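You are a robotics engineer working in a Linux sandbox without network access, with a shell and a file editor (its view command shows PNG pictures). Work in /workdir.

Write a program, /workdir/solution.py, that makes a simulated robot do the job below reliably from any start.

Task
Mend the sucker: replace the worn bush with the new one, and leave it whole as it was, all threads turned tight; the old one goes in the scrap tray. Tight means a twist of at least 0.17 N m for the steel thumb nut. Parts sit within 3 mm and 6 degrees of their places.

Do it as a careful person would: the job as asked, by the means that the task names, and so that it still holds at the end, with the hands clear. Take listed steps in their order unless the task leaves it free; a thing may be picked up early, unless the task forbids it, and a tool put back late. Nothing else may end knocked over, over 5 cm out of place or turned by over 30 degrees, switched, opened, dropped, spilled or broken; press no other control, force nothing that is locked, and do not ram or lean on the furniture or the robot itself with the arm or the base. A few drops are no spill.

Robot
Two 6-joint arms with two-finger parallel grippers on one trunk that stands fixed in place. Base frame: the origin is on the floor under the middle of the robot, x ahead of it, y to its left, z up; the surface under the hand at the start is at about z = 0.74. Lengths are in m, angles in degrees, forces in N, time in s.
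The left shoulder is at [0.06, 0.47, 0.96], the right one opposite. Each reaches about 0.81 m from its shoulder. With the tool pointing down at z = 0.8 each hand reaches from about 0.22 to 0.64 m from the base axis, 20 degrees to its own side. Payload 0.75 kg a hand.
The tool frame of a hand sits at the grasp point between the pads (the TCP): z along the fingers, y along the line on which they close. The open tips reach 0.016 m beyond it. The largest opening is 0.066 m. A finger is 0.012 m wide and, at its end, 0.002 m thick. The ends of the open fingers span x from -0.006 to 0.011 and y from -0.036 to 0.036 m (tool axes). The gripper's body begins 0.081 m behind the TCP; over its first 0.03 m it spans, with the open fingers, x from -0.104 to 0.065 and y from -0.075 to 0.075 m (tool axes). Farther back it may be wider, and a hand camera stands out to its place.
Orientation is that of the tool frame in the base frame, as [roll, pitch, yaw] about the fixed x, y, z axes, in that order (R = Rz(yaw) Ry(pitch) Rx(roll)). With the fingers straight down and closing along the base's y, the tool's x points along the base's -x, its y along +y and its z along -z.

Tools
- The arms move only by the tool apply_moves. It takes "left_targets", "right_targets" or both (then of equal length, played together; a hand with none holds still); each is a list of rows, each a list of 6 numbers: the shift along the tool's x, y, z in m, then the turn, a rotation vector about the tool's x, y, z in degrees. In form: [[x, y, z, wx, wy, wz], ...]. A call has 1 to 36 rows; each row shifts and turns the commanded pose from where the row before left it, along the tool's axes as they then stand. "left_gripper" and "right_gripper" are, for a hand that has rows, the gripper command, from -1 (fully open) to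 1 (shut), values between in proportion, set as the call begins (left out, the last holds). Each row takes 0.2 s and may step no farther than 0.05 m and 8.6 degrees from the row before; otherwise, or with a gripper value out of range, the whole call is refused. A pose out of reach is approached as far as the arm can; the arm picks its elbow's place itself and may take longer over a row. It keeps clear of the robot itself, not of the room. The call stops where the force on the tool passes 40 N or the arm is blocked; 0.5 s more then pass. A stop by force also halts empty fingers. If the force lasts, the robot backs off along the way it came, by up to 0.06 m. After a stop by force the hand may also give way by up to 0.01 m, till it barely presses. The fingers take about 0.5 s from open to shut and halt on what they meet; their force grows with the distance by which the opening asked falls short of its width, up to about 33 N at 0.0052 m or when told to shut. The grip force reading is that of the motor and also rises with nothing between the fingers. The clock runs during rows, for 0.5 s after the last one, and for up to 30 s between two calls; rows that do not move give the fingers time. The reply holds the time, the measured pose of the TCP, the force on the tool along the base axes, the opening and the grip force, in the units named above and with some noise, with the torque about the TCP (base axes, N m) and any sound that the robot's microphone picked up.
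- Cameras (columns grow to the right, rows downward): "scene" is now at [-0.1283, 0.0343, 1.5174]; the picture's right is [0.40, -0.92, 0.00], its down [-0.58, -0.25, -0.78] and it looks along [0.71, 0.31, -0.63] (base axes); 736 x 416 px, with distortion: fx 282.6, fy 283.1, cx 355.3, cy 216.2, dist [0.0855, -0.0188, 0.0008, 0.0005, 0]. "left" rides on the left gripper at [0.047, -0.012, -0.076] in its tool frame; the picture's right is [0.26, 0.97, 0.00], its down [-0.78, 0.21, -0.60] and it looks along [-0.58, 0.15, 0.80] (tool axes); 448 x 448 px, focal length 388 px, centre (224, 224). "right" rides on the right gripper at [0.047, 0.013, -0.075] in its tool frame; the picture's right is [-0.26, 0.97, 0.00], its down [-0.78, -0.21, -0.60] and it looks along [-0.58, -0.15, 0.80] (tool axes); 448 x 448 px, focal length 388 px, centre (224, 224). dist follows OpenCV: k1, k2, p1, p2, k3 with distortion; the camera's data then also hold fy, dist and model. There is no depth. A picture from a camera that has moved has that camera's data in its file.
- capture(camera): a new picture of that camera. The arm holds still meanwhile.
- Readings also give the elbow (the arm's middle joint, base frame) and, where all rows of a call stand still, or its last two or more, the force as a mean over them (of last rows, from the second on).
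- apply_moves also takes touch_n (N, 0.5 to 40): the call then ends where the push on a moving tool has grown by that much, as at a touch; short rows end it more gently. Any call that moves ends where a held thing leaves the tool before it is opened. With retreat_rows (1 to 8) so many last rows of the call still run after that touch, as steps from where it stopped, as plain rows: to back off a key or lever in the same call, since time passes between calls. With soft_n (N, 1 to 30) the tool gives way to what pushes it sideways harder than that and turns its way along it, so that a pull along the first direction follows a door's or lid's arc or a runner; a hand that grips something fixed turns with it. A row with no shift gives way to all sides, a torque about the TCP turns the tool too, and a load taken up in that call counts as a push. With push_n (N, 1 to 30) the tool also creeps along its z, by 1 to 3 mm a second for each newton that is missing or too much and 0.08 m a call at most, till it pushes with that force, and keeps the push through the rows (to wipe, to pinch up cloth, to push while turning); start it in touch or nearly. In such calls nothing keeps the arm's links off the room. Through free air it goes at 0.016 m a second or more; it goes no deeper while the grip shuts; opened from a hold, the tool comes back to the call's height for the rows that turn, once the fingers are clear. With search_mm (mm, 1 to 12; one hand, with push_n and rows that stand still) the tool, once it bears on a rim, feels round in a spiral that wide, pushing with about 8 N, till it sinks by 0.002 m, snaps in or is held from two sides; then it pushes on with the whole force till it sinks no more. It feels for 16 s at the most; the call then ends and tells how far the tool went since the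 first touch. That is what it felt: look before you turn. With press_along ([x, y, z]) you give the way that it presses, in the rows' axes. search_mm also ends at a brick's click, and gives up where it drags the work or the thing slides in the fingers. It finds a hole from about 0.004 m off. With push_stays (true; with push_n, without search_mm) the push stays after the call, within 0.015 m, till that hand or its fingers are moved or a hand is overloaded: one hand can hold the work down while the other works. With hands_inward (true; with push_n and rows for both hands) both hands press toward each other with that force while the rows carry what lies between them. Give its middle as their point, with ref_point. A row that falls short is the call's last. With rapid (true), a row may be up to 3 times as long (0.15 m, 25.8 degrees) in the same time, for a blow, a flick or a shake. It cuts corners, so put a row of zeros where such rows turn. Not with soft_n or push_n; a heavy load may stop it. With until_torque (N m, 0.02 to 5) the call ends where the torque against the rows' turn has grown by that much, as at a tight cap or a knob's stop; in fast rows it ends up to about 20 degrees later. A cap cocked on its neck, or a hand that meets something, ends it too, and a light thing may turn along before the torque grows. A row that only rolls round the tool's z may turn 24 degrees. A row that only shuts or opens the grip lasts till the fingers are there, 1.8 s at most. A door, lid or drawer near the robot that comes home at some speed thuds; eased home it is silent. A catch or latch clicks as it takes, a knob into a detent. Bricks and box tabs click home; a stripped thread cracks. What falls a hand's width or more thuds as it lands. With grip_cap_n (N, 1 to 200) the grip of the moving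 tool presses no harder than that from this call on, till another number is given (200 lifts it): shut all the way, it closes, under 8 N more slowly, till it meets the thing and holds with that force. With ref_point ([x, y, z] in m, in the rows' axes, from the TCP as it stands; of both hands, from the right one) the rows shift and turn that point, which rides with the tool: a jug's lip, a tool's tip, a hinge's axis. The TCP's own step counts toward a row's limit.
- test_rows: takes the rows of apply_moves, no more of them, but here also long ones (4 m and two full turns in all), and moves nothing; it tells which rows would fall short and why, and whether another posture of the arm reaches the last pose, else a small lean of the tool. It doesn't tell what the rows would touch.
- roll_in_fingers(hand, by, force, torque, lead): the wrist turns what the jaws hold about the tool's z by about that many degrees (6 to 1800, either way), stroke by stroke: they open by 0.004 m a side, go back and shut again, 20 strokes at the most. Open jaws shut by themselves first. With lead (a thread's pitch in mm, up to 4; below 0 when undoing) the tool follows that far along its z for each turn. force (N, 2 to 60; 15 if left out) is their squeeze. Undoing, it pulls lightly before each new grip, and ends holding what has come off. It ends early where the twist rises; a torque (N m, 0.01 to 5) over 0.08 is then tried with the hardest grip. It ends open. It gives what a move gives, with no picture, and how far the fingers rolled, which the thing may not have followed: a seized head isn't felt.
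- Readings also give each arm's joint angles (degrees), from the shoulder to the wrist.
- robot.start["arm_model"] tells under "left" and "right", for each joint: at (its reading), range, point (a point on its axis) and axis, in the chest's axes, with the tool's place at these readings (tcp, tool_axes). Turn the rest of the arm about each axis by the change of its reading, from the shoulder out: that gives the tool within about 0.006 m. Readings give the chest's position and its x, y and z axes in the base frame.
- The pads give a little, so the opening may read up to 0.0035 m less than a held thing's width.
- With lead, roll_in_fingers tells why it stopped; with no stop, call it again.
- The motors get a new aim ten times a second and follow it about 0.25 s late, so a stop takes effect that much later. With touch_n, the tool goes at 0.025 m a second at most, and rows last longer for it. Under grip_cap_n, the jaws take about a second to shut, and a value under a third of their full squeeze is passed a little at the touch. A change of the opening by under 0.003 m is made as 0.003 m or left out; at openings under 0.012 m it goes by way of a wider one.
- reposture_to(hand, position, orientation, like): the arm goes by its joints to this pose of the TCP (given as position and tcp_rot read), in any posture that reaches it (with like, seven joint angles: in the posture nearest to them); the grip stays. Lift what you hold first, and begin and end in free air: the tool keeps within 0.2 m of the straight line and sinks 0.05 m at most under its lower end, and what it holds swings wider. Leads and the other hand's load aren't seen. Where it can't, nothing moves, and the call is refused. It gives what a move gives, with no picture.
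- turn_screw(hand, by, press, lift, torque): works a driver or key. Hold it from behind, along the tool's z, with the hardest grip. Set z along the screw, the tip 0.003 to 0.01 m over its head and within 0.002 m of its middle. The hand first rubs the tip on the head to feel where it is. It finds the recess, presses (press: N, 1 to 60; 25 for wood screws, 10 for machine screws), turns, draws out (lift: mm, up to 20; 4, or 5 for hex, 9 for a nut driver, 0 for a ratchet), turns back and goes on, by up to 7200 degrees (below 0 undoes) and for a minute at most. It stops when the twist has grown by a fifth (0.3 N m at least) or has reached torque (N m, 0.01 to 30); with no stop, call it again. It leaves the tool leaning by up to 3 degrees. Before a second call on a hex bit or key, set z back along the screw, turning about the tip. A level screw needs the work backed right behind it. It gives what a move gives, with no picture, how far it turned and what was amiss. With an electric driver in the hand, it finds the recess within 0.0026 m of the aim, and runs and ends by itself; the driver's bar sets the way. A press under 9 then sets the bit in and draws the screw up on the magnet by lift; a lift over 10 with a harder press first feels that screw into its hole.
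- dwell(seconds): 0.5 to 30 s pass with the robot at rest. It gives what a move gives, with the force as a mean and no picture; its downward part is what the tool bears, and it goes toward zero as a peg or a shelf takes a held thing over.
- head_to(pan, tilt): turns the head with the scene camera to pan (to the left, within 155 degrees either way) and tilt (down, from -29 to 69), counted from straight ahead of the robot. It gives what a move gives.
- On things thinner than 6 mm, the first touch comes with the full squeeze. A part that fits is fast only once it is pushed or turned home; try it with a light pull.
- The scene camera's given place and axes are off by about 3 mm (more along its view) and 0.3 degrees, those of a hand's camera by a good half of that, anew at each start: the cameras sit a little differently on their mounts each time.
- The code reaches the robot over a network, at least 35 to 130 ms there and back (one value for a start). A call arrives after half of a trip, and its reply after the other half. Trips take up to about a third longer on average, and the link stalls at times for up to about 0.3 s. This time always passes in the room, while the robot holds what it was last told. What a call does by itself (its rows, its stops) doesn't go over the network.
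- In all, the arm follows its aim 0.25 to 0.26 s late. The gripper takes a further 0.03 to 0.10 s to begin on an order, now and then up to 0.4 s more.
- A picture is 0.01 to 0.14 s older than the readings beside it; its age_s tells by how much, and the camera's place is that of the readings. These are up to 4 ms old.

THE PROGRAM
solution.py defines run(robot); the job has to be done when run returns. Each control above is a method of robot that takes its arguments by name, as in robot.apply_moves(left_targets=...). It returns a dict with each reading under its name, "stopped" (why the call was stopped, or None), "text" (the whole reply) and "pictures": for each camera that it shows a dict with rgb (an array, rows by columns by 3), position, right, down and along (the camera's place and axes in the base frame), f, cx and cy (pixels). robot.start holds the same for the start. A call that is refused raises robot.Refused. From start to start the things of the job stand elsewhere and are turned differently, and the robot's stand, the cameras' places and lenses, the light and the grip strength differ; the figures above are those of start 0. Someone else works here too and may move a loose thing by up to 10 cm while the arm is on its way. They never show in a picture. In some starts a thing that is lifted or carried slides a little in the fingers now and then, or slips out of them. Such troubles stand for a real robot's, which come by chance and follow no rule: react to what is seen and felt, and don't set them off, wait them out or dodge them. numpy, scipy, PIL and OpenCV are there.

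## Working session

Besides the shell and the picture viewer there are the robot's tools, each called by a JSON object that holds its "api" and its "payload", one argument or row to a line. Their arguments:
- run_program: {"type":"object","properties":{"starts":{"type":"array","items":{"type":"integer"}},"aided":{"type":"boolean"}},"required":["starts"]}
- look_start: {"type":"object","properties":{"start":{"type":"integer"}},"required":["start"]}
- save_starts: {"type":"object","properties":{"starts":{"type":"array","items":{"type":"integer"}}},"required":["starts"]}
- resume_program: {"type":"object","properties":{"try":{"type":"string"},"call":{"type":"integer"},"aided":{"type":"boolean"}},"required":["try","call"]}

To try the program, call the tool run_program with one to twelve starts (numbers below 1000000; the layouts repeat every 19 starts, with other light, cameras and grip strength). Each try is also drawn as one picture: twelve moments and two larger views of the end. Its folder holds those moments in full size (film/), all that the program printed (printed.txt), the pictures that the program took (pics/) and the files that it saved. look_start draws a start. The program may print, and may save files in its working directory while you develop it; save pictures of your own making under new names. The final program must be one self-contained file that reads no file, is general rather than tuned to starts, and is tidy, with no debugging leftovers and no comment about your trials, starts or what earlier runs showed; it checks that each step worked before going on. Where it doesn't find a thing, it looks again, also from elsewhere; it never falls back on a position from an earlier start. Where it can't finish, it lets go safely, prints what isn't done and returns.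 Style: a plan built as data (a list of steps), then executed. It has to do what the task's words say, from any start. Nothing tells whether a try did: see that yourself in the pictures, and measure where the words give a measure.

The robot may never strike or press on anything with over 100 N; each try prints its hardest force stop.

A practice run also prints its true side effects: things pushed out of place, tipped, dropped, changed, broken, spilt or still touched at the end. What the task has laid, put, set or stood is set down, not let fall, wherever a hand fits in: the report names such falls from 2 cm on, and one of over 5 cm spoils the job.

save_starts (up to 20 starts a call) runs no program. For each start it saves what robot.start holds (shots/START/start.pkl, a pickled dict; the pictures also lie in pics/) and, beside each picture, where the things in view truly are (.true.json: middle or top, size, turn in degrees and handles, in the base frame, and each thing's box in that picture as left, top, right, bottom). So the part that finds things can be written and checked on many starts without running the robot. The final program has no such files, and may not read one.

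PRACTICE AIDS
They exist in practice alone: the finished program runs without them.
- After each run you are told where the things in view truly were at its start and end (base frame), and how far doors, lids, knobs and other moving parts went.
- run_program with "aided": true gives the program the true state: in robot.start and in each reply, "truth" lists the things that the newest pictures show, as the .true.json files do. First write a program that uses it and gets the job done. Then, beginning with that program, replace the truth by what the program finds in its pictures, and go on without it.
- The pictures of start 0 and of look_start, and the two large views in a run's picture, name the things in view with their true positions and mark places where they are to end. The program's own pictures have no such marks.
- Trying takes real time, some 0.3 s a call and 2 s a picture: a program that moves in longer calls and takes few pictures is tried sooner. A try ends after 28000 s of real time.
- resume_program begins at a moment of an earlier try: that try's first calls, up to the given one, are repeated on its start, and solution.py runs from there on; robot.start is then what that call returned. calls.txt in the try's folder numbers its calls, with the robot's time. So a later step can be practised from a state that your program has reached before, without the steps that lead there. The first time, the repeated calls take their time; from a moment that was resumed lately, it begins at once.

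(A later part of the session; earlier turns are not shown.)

{"api": "run_program", "payload": {
  "starts": [317,318,319,320,321,322,323,324,325,326,327,328],
  "aided": false
}}

```text
start 317: the program ran to its end; ended at 1334 s after 1043 calls; force stops 0; side effects: none; picture: runs/095_start317/film.png
truly, at the start (base frame, m): sucker piston middle [0.59, 0.22, 0.802], turned -90.0 degrees; new bush middle [0.492, 0.171, 0.755], turned -142.0 degrees; blue cover plate middle [0.59, 0.22, 0.804], turned -90.0 degrees; white spacer ring middle [0.59, 0.22, 0.832], turned -90.0 degrees; steel thumb nut middle [0.59, 0.265, 0.814], turned -90.0 degrees; steel thumb nut middle [0.59, 0.175, 0.814], turned -90.0 degrees; red sucker cup middle [0.59, 0.22, 0.847], turned -90.0 degrees; worn bush middle [0.59, 0.22, 0.793], turned -90.0 degrees; scrap tray top [0.32, -0.06, 0.744], turned -101.0 degrees; scrap tray middle [0.32, -0.06, 0.752], turned -101.0 degrees
truly, at the end (base frame, m): sucker piston middle [0.591, 0.22, 0.803], turned -84.0 degrees; new bush middle [0.59, 0.22, 0.793], turned -142.0 degrees; blue cover plate middle [0.591, 0.22, 0.804], turned -90.0 degrees; white spacer ring middle [0.592, 0.219, 0.832], turned -93.0 degrees; steel thumb nut middle [0.59, 0.265, 0.814], turned -107.0 degrees; steel thumb nut middle [0.59, 0.175, 0.814], turned -106.0 degrees; red sucker cup middle [0.591, 0.219, 0.848], turned -91.0 degrees; worn bush middle [0.32, -0.057, 0.759], turned -112.0 degrees; scrap tray top [0.32, -0.06, 0.744], turned -101.0 degrees; scrap tray middle [0.32, -0.06, 0.752], turned -101.0 degrees
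The sucker is mended, and the worn bush is in the scrap tray.

start 318: the program ran to its end; ended at 1242 s after 984 calls; force stops 0; side effects: none; picture: runs/095_start318/film.png
truly, at the start (base frame, m): sucker piston middle [0.509, 0.255, 0.802], turned -45.0 degrees; new bush middle [0.331, 0.201, 0.755], turned -157.0 degrees; blue cover plate middle [0.509, 0.255, 0.804], turned -45.0 degrees; white spacer ring middle [0.509, 0.255, 0.832], turned -45.0 degrees; steel thumb nut middle [0.477, 0.286, 0.814], turned -45.0 degrees; steel thumb nut middle [0.541, 0.223, 0.814], turned -45.0 degrees; red sucker cup middle [0.509, 0.255, 0.847], turned -45.0 degrees; worn bush middle [0.509, 0.255, 0.793], turned -45.0 degrees; scrap tray top [0.516, -0.134, 0.744], turned -56.0 degrees; scrap tray middle [0.516, -0.134, 0.752], turned -56.0 degrees
truly, at the end (base frame, m): sucker piston middle [0.51, 0.255, 0.803], turned -51.0 degrees; new bush middle [0.509, 0.255, 0.793], turned -132.0 degrees; blue cover plate middle [0.51, 0.254, 0.804], turned -45.0 degrees; white spacer ring middle [0.509, 0.255, 0.832], turned -50.0 degrees; steel thumb nut middle [0.477, 0.286, 0.814], turned -80.0 degrees; steel thumb nut middle [0.541, 0.223, 0.814], turned -79.0 degrees; red sucker cup middle [0.51, 0.255, 0.847], turned -44.0 degrees; worn bush middle [0.516, -0.14, 0.759], turned -100.0 degrees; scrap tray top [0.516, -0.134, 0.744], turned -56.0 degrees; scrap tray middle [0.516, -0.134, 0.752], turned -56.0 degrees; leaflet middle [0.726, 0.406, 0.873], turned -46.0 degrees
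put on new bush: the left hand has been forced off its way
The sucker is mended, and the worn bush is in the scrap tray.

start 319: the program ran to its end; ended at 1384 s after 1030 calls; force stops 1, the hardest at 40 N; side effects: none; picture: runs/095_start319/film.png
truly, at the start (base frame, m): sucker piston middle [0.54, 0.17, 0.802], turned -90.0 degrees; new bush middle [0.605, 0.105, 0.755], turned -56.0 degrees; blue cover plate middle [0.54, 0.17, 0.804], turned -90.0 degrees; white spacer ring middle [0.54, 0.17, 0.832], turned -90.0 degrees; steel thumb nut middle [0.54, 0.215, 0.814], turned -90.0 degrees; steel thumb nut middle [0.54, 0.125, 0.814], turned -90.0 degrees; red sucker cup middle [0.54, 0.17, 0.847], turned -90.0 degrees; worn bush middle [0.54, 0.17, 0.793], turned -90.0 degrees; scrap tray top [0.27, -0.11, 0.744], turned -101.0 degrees; scrap tray middle [0.27, -0.11, 0.752], turned -101.0 degrees
truly, at the end (base frame, m): sucker piston middle [0.54, 0.17, 0.802], turned -85.0 degrees; new bush middle [0.54, 0.169, 0.793], turned -105.0 degrees; blue cover plate middle [0.54, 0.17, 0.804], turned -90.0 degrees; white spacer ring middle [0.54, 0.17, 0.832], turned -91.0 degrees; steel thumb nut middle [0.54, 0.215, 0.814], turned -130.0 degrees; steel thumb nut middle [0.54, 0.125, 0.814], turned -106.0 degrees; red sucker cup middle [0.54, 0.17, 0.847], turned -89.0 degrees; worn bush middle [0.271, -0.111, 0.759], turned -118.0 degrees; scrap tray top [0.27, -0.11, 0.744], turned -101.0 degrees; scrap tray middle [0.27, -0.11, 0.752], turned -101.0 degrees
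The sucker is mended, and the worn bush is in the scrap tray.

start 320: the program ran to its end; ended at 1659 s after 1224 calls; force stops 3, the hardest at 54 N; side effects: none; picture: runs/095_start320/film.png
truly, at the start (base frame, m): sucker piston middle [0.54, 0.12, 0.802], turned -90.0 degrees; new bush middle [0.457, 0.131, 0.755], turned 26.0 degrees; blue cover plate middle [0.54, 0.12, 0.804], turned -90.0 degrees; white spacer ring middle [0.54, 0.12, 0.832], turned -90.0 degrees; steel thumb nut middle [0.54, 0.165, 0.814], turned -90.0 degrees; steel thumb nut middle [0.54, 0.075, 0.814], turned -90.0 degrees; red sucker cup middle [0.54, 0.12, 0.847], turned -90.0 degrees; worn bush middle [0.54, 0.12, 0.793], turned -90.0 degrees; scrap tray top [0.27, -0.16, 0.744], turned -101.0 degrees; scrap tray middle [0.27, -0.16, 0.752], turned -101.0 degrees
truly, at the end (base frame, m): sucker piston middle [0.54, 0.12, 0.802], turned -93.0 degrees; new bush middle [0.54, 0.119, 0.793], turned 37.0 degrees; blue cover plate middle [0.54, 0.12, 0.804], turned -90.0 degrees; white spacer ring middle [0.54, 0.12, 0.832], turned -92.0 degrees; steel thumb nut middle [0.54, 0.165, 0.814], turned -76.0 degrees; steel thumb nut middle [0.54, 0.075, 0.814], turned -106.0 degrees; red sucker cup middle [0.54, 0.12, 0.847], turned -91.0 degrees; worn bush middle [0.272, -0.162, 0.759], turned -106.0 degrees; scrap tray top [0.27, -0.16, 0.744], turned -101.0 degrees; scrap tray middle [0.27, -0.16, 0.752], turned -101.0 degrees
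put on plate: the fingers missed the plate
The sucker is mended, and the worn bush is in the scrap tray.

start 321: the program ran to its end; ended at 1359 s after 1031 calls; force stops 1, the hardest at 40 N; side effects: none; picture: runs/095_start321/film.png
truly, at the start (base frame, m): new bush middle [0.621, 0.075, 0.755], turned 72.0 degrees; blue cover plate middle [0.54, 0.17, 0.804], turned -90.0 degrees; white spacer ring middle [0.54, 0.17, 0.832], turned -90.0 degrees; steel thumb nut middle [0.54, 0.215, 0.814], turned -90.0 degrees; steel thumb nut middle [0.54, 0.125, 0.814], turned -90.0 degrees; red sucker cup middle [0.54, 0.17, 0.847], turned -90.0 degrees; worn bush middle [0.54, 0.17, 0.793], turned -90.0 degrees; scrap tray top [0.487, 0.043, 0.744], turned -56.0 degrees; scrap tray middle [0.487, 0.043, 0.752], turned -56.0 degrees
truly, at the end (base frame, m): sucker piston middle [0.54, 0.17, 0.802], turned -87.0 degrees; new bush middle [0.54, 0.169, 0.793], turned -2.0 degrees; blue cover plate middle [0.541, 0.17, 0.804], turned -90.0 degrees; white spacer ring middle [0.54, 0.17, 0.832], turned -95.0 degrees; steel thumb nut middle [0.54, 0.215, 0.814], turned -127.0 degrees; steel thumb nut middle [0.54, 0.125, 0.814], turned -102.0 degrees; red sucker cup middle [0.54, 0.17, 0.847], turned -88.0 degrees; worn bush middle [0.489, 0.043, 0.759], turned -90.0 degrees; scrap tray top [0.487, 0.043, 0.744], turned -56.0 degrees; scrap tray middle [0.487, 0.043, 0.752], turned -56.0 degrees
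screw on second nut: the part has left the fingers
The sucker is mended, and the worn bush is in the scrap tray.

start 322: the program ran to its end; ended at 1305 s after 979 calls; force stops 0; side effects: none; picture: runs/095_start322/film.png
truly, at the start (base frame, m): sucker piston middle [0.54, 0.17, 0.802], turned -90.0 degrees; new bush middle [0.609, 0.306, 0.755], turned 20.0 degrees; blue cover plate middle [0.54, 0.17, 0.804], turned -90.0 degrees; white spacer ring middle [0.54, 0.17, 0.832], turned -90.0 degrees; steel thumb nut middle [0.54, 0.215, 0.814], turned -90.0 degrees; steel thumb nut middle [0.54, 0.125, 0.814], turned -90.0 degrees; red sucker cup middle [0.54, 0.17, 0.847], turned -90.0 degrees; worn bush middle [0.54, 0.17, 0.793], turned -90.0 degrees; scrap tray top [0.27, -0.11, 0.744], turned -101.0 degrees; scrap tray middle [0.27, -0.11, 0.752], turned -101.0 degrees
truly, at the end (base frame, m): sucker piston middle [0.54, 0.17, 0.802], turned -89.0 degrees; new bush middle [0.54, 0.17, 0.793], turned -2.0 degrees; blue cover plate middle [0.54, 0.171, 0.804], turned -90.0 degrees; white spacer ring middle [0.54, 0.17, 0.832], turned -90.0 degrees; steel thumb nut middle [0.54, 0.215, 0.814], turned -131.0 degrees; steel thumb nut middle [0.54, 0.125, 0.814], turned -74.0 degrees; red sucker cup middle [0.54, 0.17, 0.847], turned -90.0 degrees; worn bush middle [0.27, -0.1, 0.759], turned -119.0 degrees; scrap tray top [0.27, -0.11, 0.744], turned -101.0 degrees; scrap tray middle [0.27, -0.11, 0.752], turned -101.0 degrees
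The sucker is mended, and the worn bush is in the scrap tray.

start 323: the program ran to its end; ended at 1289 s after 979 calls; force stops 0; side effects: none; picture: runs/095_start323/film.png
truly, at the start (base frame, m): new bush middle [0.333, 0.271, 0.755], turned 20.0 degrees; blue cover plate middle [0.509, 0.255, 0.804], turned -45.0 degrees; steel thumb nut middle [0.477, 0.286, 0.814], turned -45.0 degrees; steel thumb nut middle [0.541, 0.223, 0.814], turned -45.0 degrees; red sucker cup middle [0.509, 0.255, 0.847], turned -45.0 degrees; worn bush middle [0.509, 0.255, 0.793], turned -45.0 degrees; scrap tray top [0.516, -0.134, 0.744], turned -56.0 degrees; scrap tray middle [0.516, -0.134, 0.752], turned -56.0 degrees; leaflet middle [0.749, 0.534, 0.873], turned -44.0 degrees
truly, at the end (base frame, m): sucker piston middle [0.509, 0.255, 0.802], turned -36.0 degrees; new bush middle [0.509, 0.254, 0.793], turned 37.0 degrees; blue cover plate middle [0.509, 0.254, 0.804], turned -45.0 degrees; white spacer ring middle [0.509, 0.254, 0.832], turned -47.0 degrees; steel thumb nut middle [0.477, 0.286, 0.814], turned -81.0 degrees; steel thumb nut middle [0.541, 0.223, 0.814], turned -81.0 degrees; red sucker cup middle [0.509, 0.255, 0.847], turned -59.0 degrees; worn bush middle [0.527, -0.132, 0.759], turned -98.0 degrees; scrap tray top [0.516, -0.134, 0.744], turned -56.0 degrees; scrap tray middle [0.516, -0.134, 0.752], turned -56.0 degrees
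The sucker is mended, and the worn bush is in the scrap tray.

start 324: the program ran to its end; ended at 1597 s after 1120 calls; force stops 0; side effects: none; picture: runs/095_start324/film.png
truly, at the start (base frame, m): new bush middle [0.515, 0.053, 0.755], turned 96.0 degrees; blue cover plate middle [0.54, 0.17, 0.804], turned -90.0 degrees; steel thumb nut middle [0.54, 0.215, 0.814], turned -90.0 degrees; steel thumb nut middle [0.54, 0.125, 0.814], turned -90.0 degrees; red sucker cup middle [0.54, 0.17, 0.847], turned -90.0 degrees; scrap tray top [0.27, -0.11, 0.744], turned -101.0 degrees; scrap tray middle [0.27, -0.11, 0.752], turned -101.0 degrees
truly, at the end (base frame, m): sucker piston middle [0.54, 0.17, 0.802], turned -87.0 degrees; new bush middle [0.54, 0.17, 0.793], turned -18.0 degrees; blue cover plate middle [0.539, 0.17, 0.804], turned -90.0 degrees; white spacer ring middle [0.54, 0.17, 0.832], turned -91.0 degrees; steel thumb nut middle [0.54, 0.215, 0.814], turned -132.0 degrees; steel thumb nut middle [0.54, 0.125, 0.814], turned -110.0 degrees; red sucker cup middle [0.54, 0.17, 0.847], turned -89.0 degrees; worn bush middle [0.271, -0.105, 0.759], turned -118.0 degrees; scrap tray top [0.27, -0.11, 0.744], turned -101.0 degrees; scrap tray middle [0.27, -0.11, 0.752], turned -101.0 degrees
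take off plate: the part has left the fingers
put on new bush: the part has left the fingers
screw on first nut: the part has left the fingers
The sucker is mended, and the worn bush is in the scrap tray.

start 325: the program ran to its end; ended at 1231 s after 955 calls; force stops 0; side effects: none; picture: runs/095_start325/film.png
truly, at the start (base frame, m): new bush middle [0.337, 0.218, 0.755], turned -172.0 degrees; blue cover plate middle [0.509, 0.255, 0.804], turned -45.0 degrees; steel thumb nut middle [0.477, 0.286, 0.814], turned -45.0 degrees; steel thumb nut middle [0.541, 0.223, 0.814], turned -45.0 degrees; red sucker cup middle [0.509, 0.255, 0.847], turned -45.0 degrees; scrap tray top [0.516, -0.134, 0.744], turned -56.0 degrees; scrap tray middle [0.516, -0.134, 0.752], turned -56.0 degrees; leaflet middle [0.746, 0.383, 0.873], turned -57.0 degrees
truly, at the end (base frame, m): sucker piston middle [0.509, 0.255, 0.802], turned -36.0 degrees; new bush middle [0.509, 0.254, 0.793], turned -160.0 degrees; blue cover plate middle [0.51, 0.254, 0.804], turned -45.0 degrees; white spacer ring middle [0.509, 0.255, 0.832], turned -37.0 degrees; steel thumb nut middle [0.477, 0.286, 0.814], turned -82.0 degrees; steel thumb nut middle [0.541, 0.223, 0.814], turned -75.0 degrees; red sucker cup middle [0.509, 0.255, 0.847], turned -46.0 degrees; worn bush middle [0.508, -0.132, 0.759], turned -101.0 degrees; scrap tray top [0.516, -0.134, 0.744], turned -56.0 degrees; scrap tray middle [0.516, -0.134, 0.752], turned -56.0 degrees; leaflet middle [0.746, 0.383, 0.873], turned -57.0 degrees
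The sucker is mended, and the worn bush is in the scrap tray.

start 326: the program ran to its end; ended at 1454 s after 1148 calls; force stops 2, the hardest at 40 N; side effects: none; picture: runs/095_start326/film.png
truly, at the start (base frame, m): sucker piston middle [0.54, 0.12, 0.802], turned -90.0 degrees; new bush middle [0.574, 0.238, 0.755], turned -24.0 degrees; blue cover plate middle [0.54, 0.12, 0.804], turned -90.0 degrees; white spacer ring middle [0.54, 0.12, 0.832], turned -90.0 degrees; steel thumb nut middle [0.54, 0.165, 0.814], turned -90.0 degrees; steel thumb nut middle [0.54, 0.075, 0.814], turned -90.0 degrees; red sucker cup middle [0.54, 0.12, 0.847], turned -90.0 degrees; worn bush middle [0.54, 0.12, 0.793], turned -90.0 degrees; scrap tray top [0.27, -0.16, 0.744], turned -101.0 degrees; scrap tray middle [0.27, -0.16, 0.752], turned -101.0 degrees
truly, at the end (base frame, m): sucker piston middle [0.54, 0.12, 0.802], turned -91.0 degrees; new bush middle [0.54, 0.12, 0.793], turned -64.0 degrees; blue cover plate middle [0.54, 0.12, 0.804], turned -90.0 degrees; white spacer ring middle [0.54, 0.12, 0.832], turned -88.0 degrees; steel thumb nut middle [0.54, 0.165, 0.814], turned -144.0 degrees; steel thumb nut middle [0.54, 0.075, 0.814], turned -77.0 degrees; red sucker cup middle [0.54, 0.12, 0.847], turned -91.0 degrees; worn bush middle [0.275, -0.162, 0.759], turned -119.0 degrees; scrap tray top [0.27, -0.16, 0.744], turned -101.0 degrees; scrap tray middle [0.27, -0.16, 0.752], turned -101.0 degrees
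The sucker is mended, and the worn bush is in the scrap tray.

start 327: the program ran to its end; ended at 1703 s after 1341 calls; force stops 0; side effects: none; picture: runs/095_start327/film.png
truly, at the start (base frame, m): sucker piston middle [0.54, 0.17, 0.802], turned -90.0 degrees; new bush middle [0.662, 0.236, 0.755], turned -79.0 degrees; blue cover plate middle [0.54, 0.17, 0.804], turned -90.0 degrees; white spacer ring middle [0.54, 0.17, 0.832], turned -90.0 degrees; steel thumb nut middle [0.54, 0.215, 0.814], turned -90.0 degrees; steel thumb nut middle [0.54, 0.125, 0.814], turned -90.0 degrees; red sucker cup middle [0.54, 0.17, 0.847], turned -90.0 degrees; worn bush middle [0.54, 0.17, 0.793], turned -90.0 degrees; scrap tray top [0.27, -0.11, 0.744], turned -101.0 degrees; scrap tray middle [0.27, -0.11, 0.752], turned -101.0 degrees
truly, at the end (base frame, m): sucker piston middle [0.54, 0.17, 0.802], turned -83.0 degrees; new bush middle [0.54, 0.169, 0.793], turned -108.0 degrees; blue cover plate middle [0.539, 0.17, 0.804], turned -90.0 degrees; white spacer ring middle [0.54, 0.17, 0.832], turned -108.0 degrees; steel thumb nut middle [0.54, 0.215, 0.814], turned -136.0 degrees; steel thumb nut middle [0.54, 0.125, 0.814], turned -75.0 degrees; red sucker cup middle [0.54, 0.17, 0.847], turned -88.0 degrees; worn bush middle [0.274, -0.11, 0.759], turned -118.0 degrees; scrap tray top [0.27, -0.11, 0.744], turned -101.0 degrees; scrap tray middle [0.27, -0.11, 0.752], turned -101.0 degrees
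The sucker is mended, and the worn bush is in the scrap tray.

start 328: the program ran to its end; ended at 1344 s after 998 calls; force stops 2, the hardest at 40 N; side effects: none; picture: runs/095_start328/film.png
truly, at the start (base frame, m): sucker piston middle [0.54, 0.17, 0.802], turned -90.0 degrees; new bush middle [0.608, 0.408, 0.755], turned 48.0 degrees; blue cover plate middle [0.54, 0.17, 0.804], turned -90.0 degrees; white spacer ring middle [0.54, 0.17, 0.832], turned -90.0 degrees; steel thumb nut middle [0.54, 0.215, 0.814], turned -90.0 degrees; steel thumb nut middle [0.54, 0.125, 0.814], turned -90.0 degrees; red sucker cup middle [0.54, 0.17, 0.847], turned -90.0 degrees; worn bush middle [0.54, 0.17, 0.793], turned -90.0 degrees; scrap tray top [0.27, -0.11, 0.744], turned -101.0 degrees; scrap tray middle [0.27, -0.11, 0.752], turned -101.0 degrees
truly, at the end (base frame, m): sucker piston middle [0.54, 0.17, 0.802], turned -85.0 degrees; new bush middle [0.54, 0.17, 0.793], turned 17.0 degrees; blue cover plate middle [0.541, 0.17, 0.804], turned -90.0 degrees; white spacer ring middle [0.54, 0.169, 0.832], turned -101.0 degrees; steel thumb nut middle [0.54, 0.215, 0.814], turned -129.0 degrees; steel thumb nut middle [0.54, 0.125, 0.814], turned -86.0 degrees; red sucker cup middle [0.54, 0.17, 0.847], turned -89.0 degrees; worn bush middle [0.264, -0.104, 0.759], turned -114.0 degrees; scrap tray top [0.27, -0.11, 0.744], turned -101.0 degrees; scrap tray middle [0.27, -0.11, 0.752], turned -101.0 degrees
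The sucker is mended, and the worn bush is in the scrap tray.
```

View /workdir/runs/095_start320/film.png

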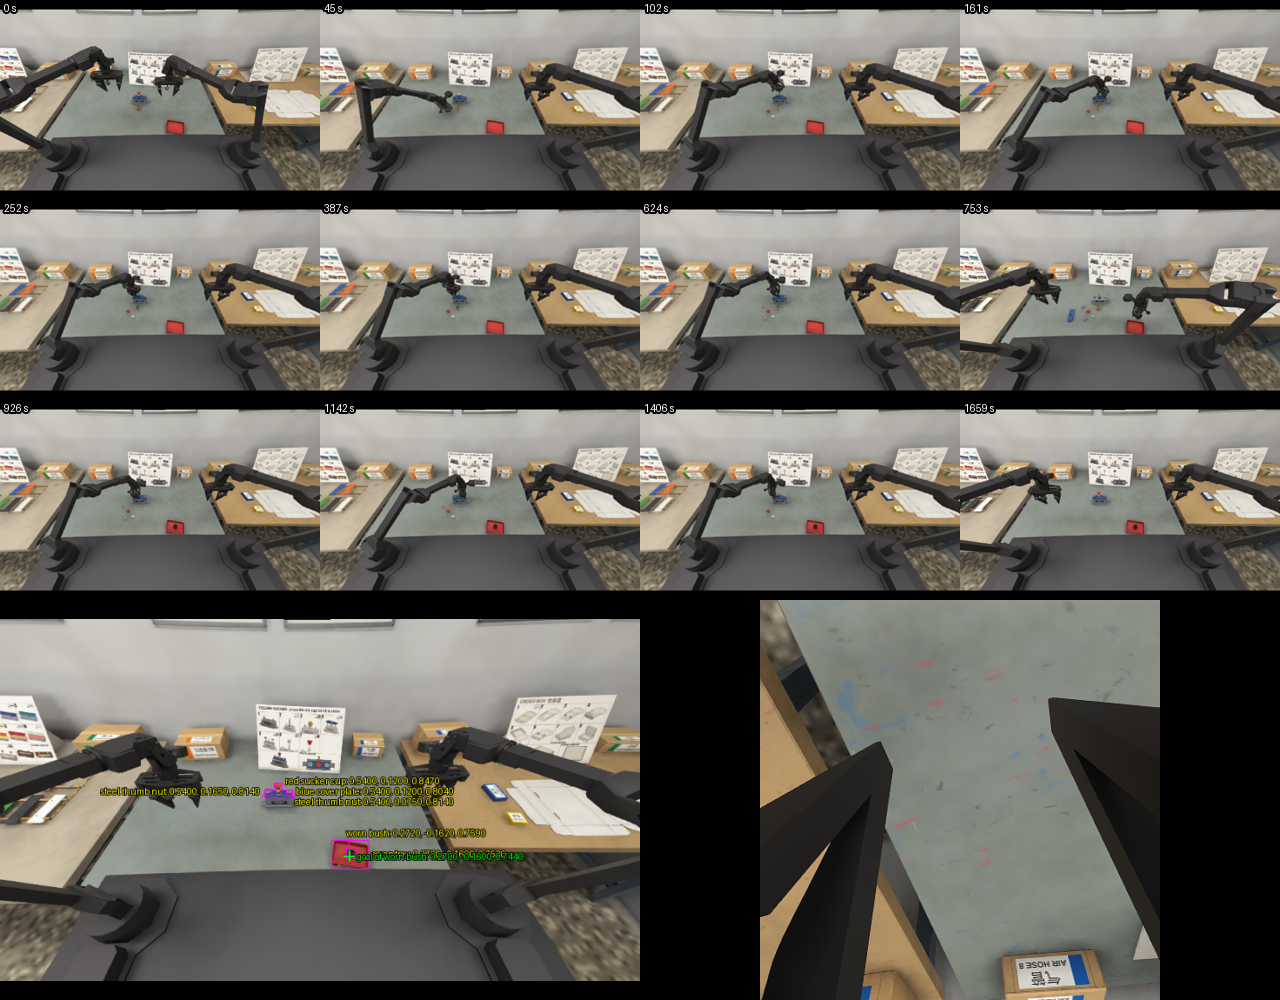

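```bash
cd /workdir && cmp solution.py runs/095_start328/solution.py && cmp solution.py final_v6.py && echo same
```

```text
same
```

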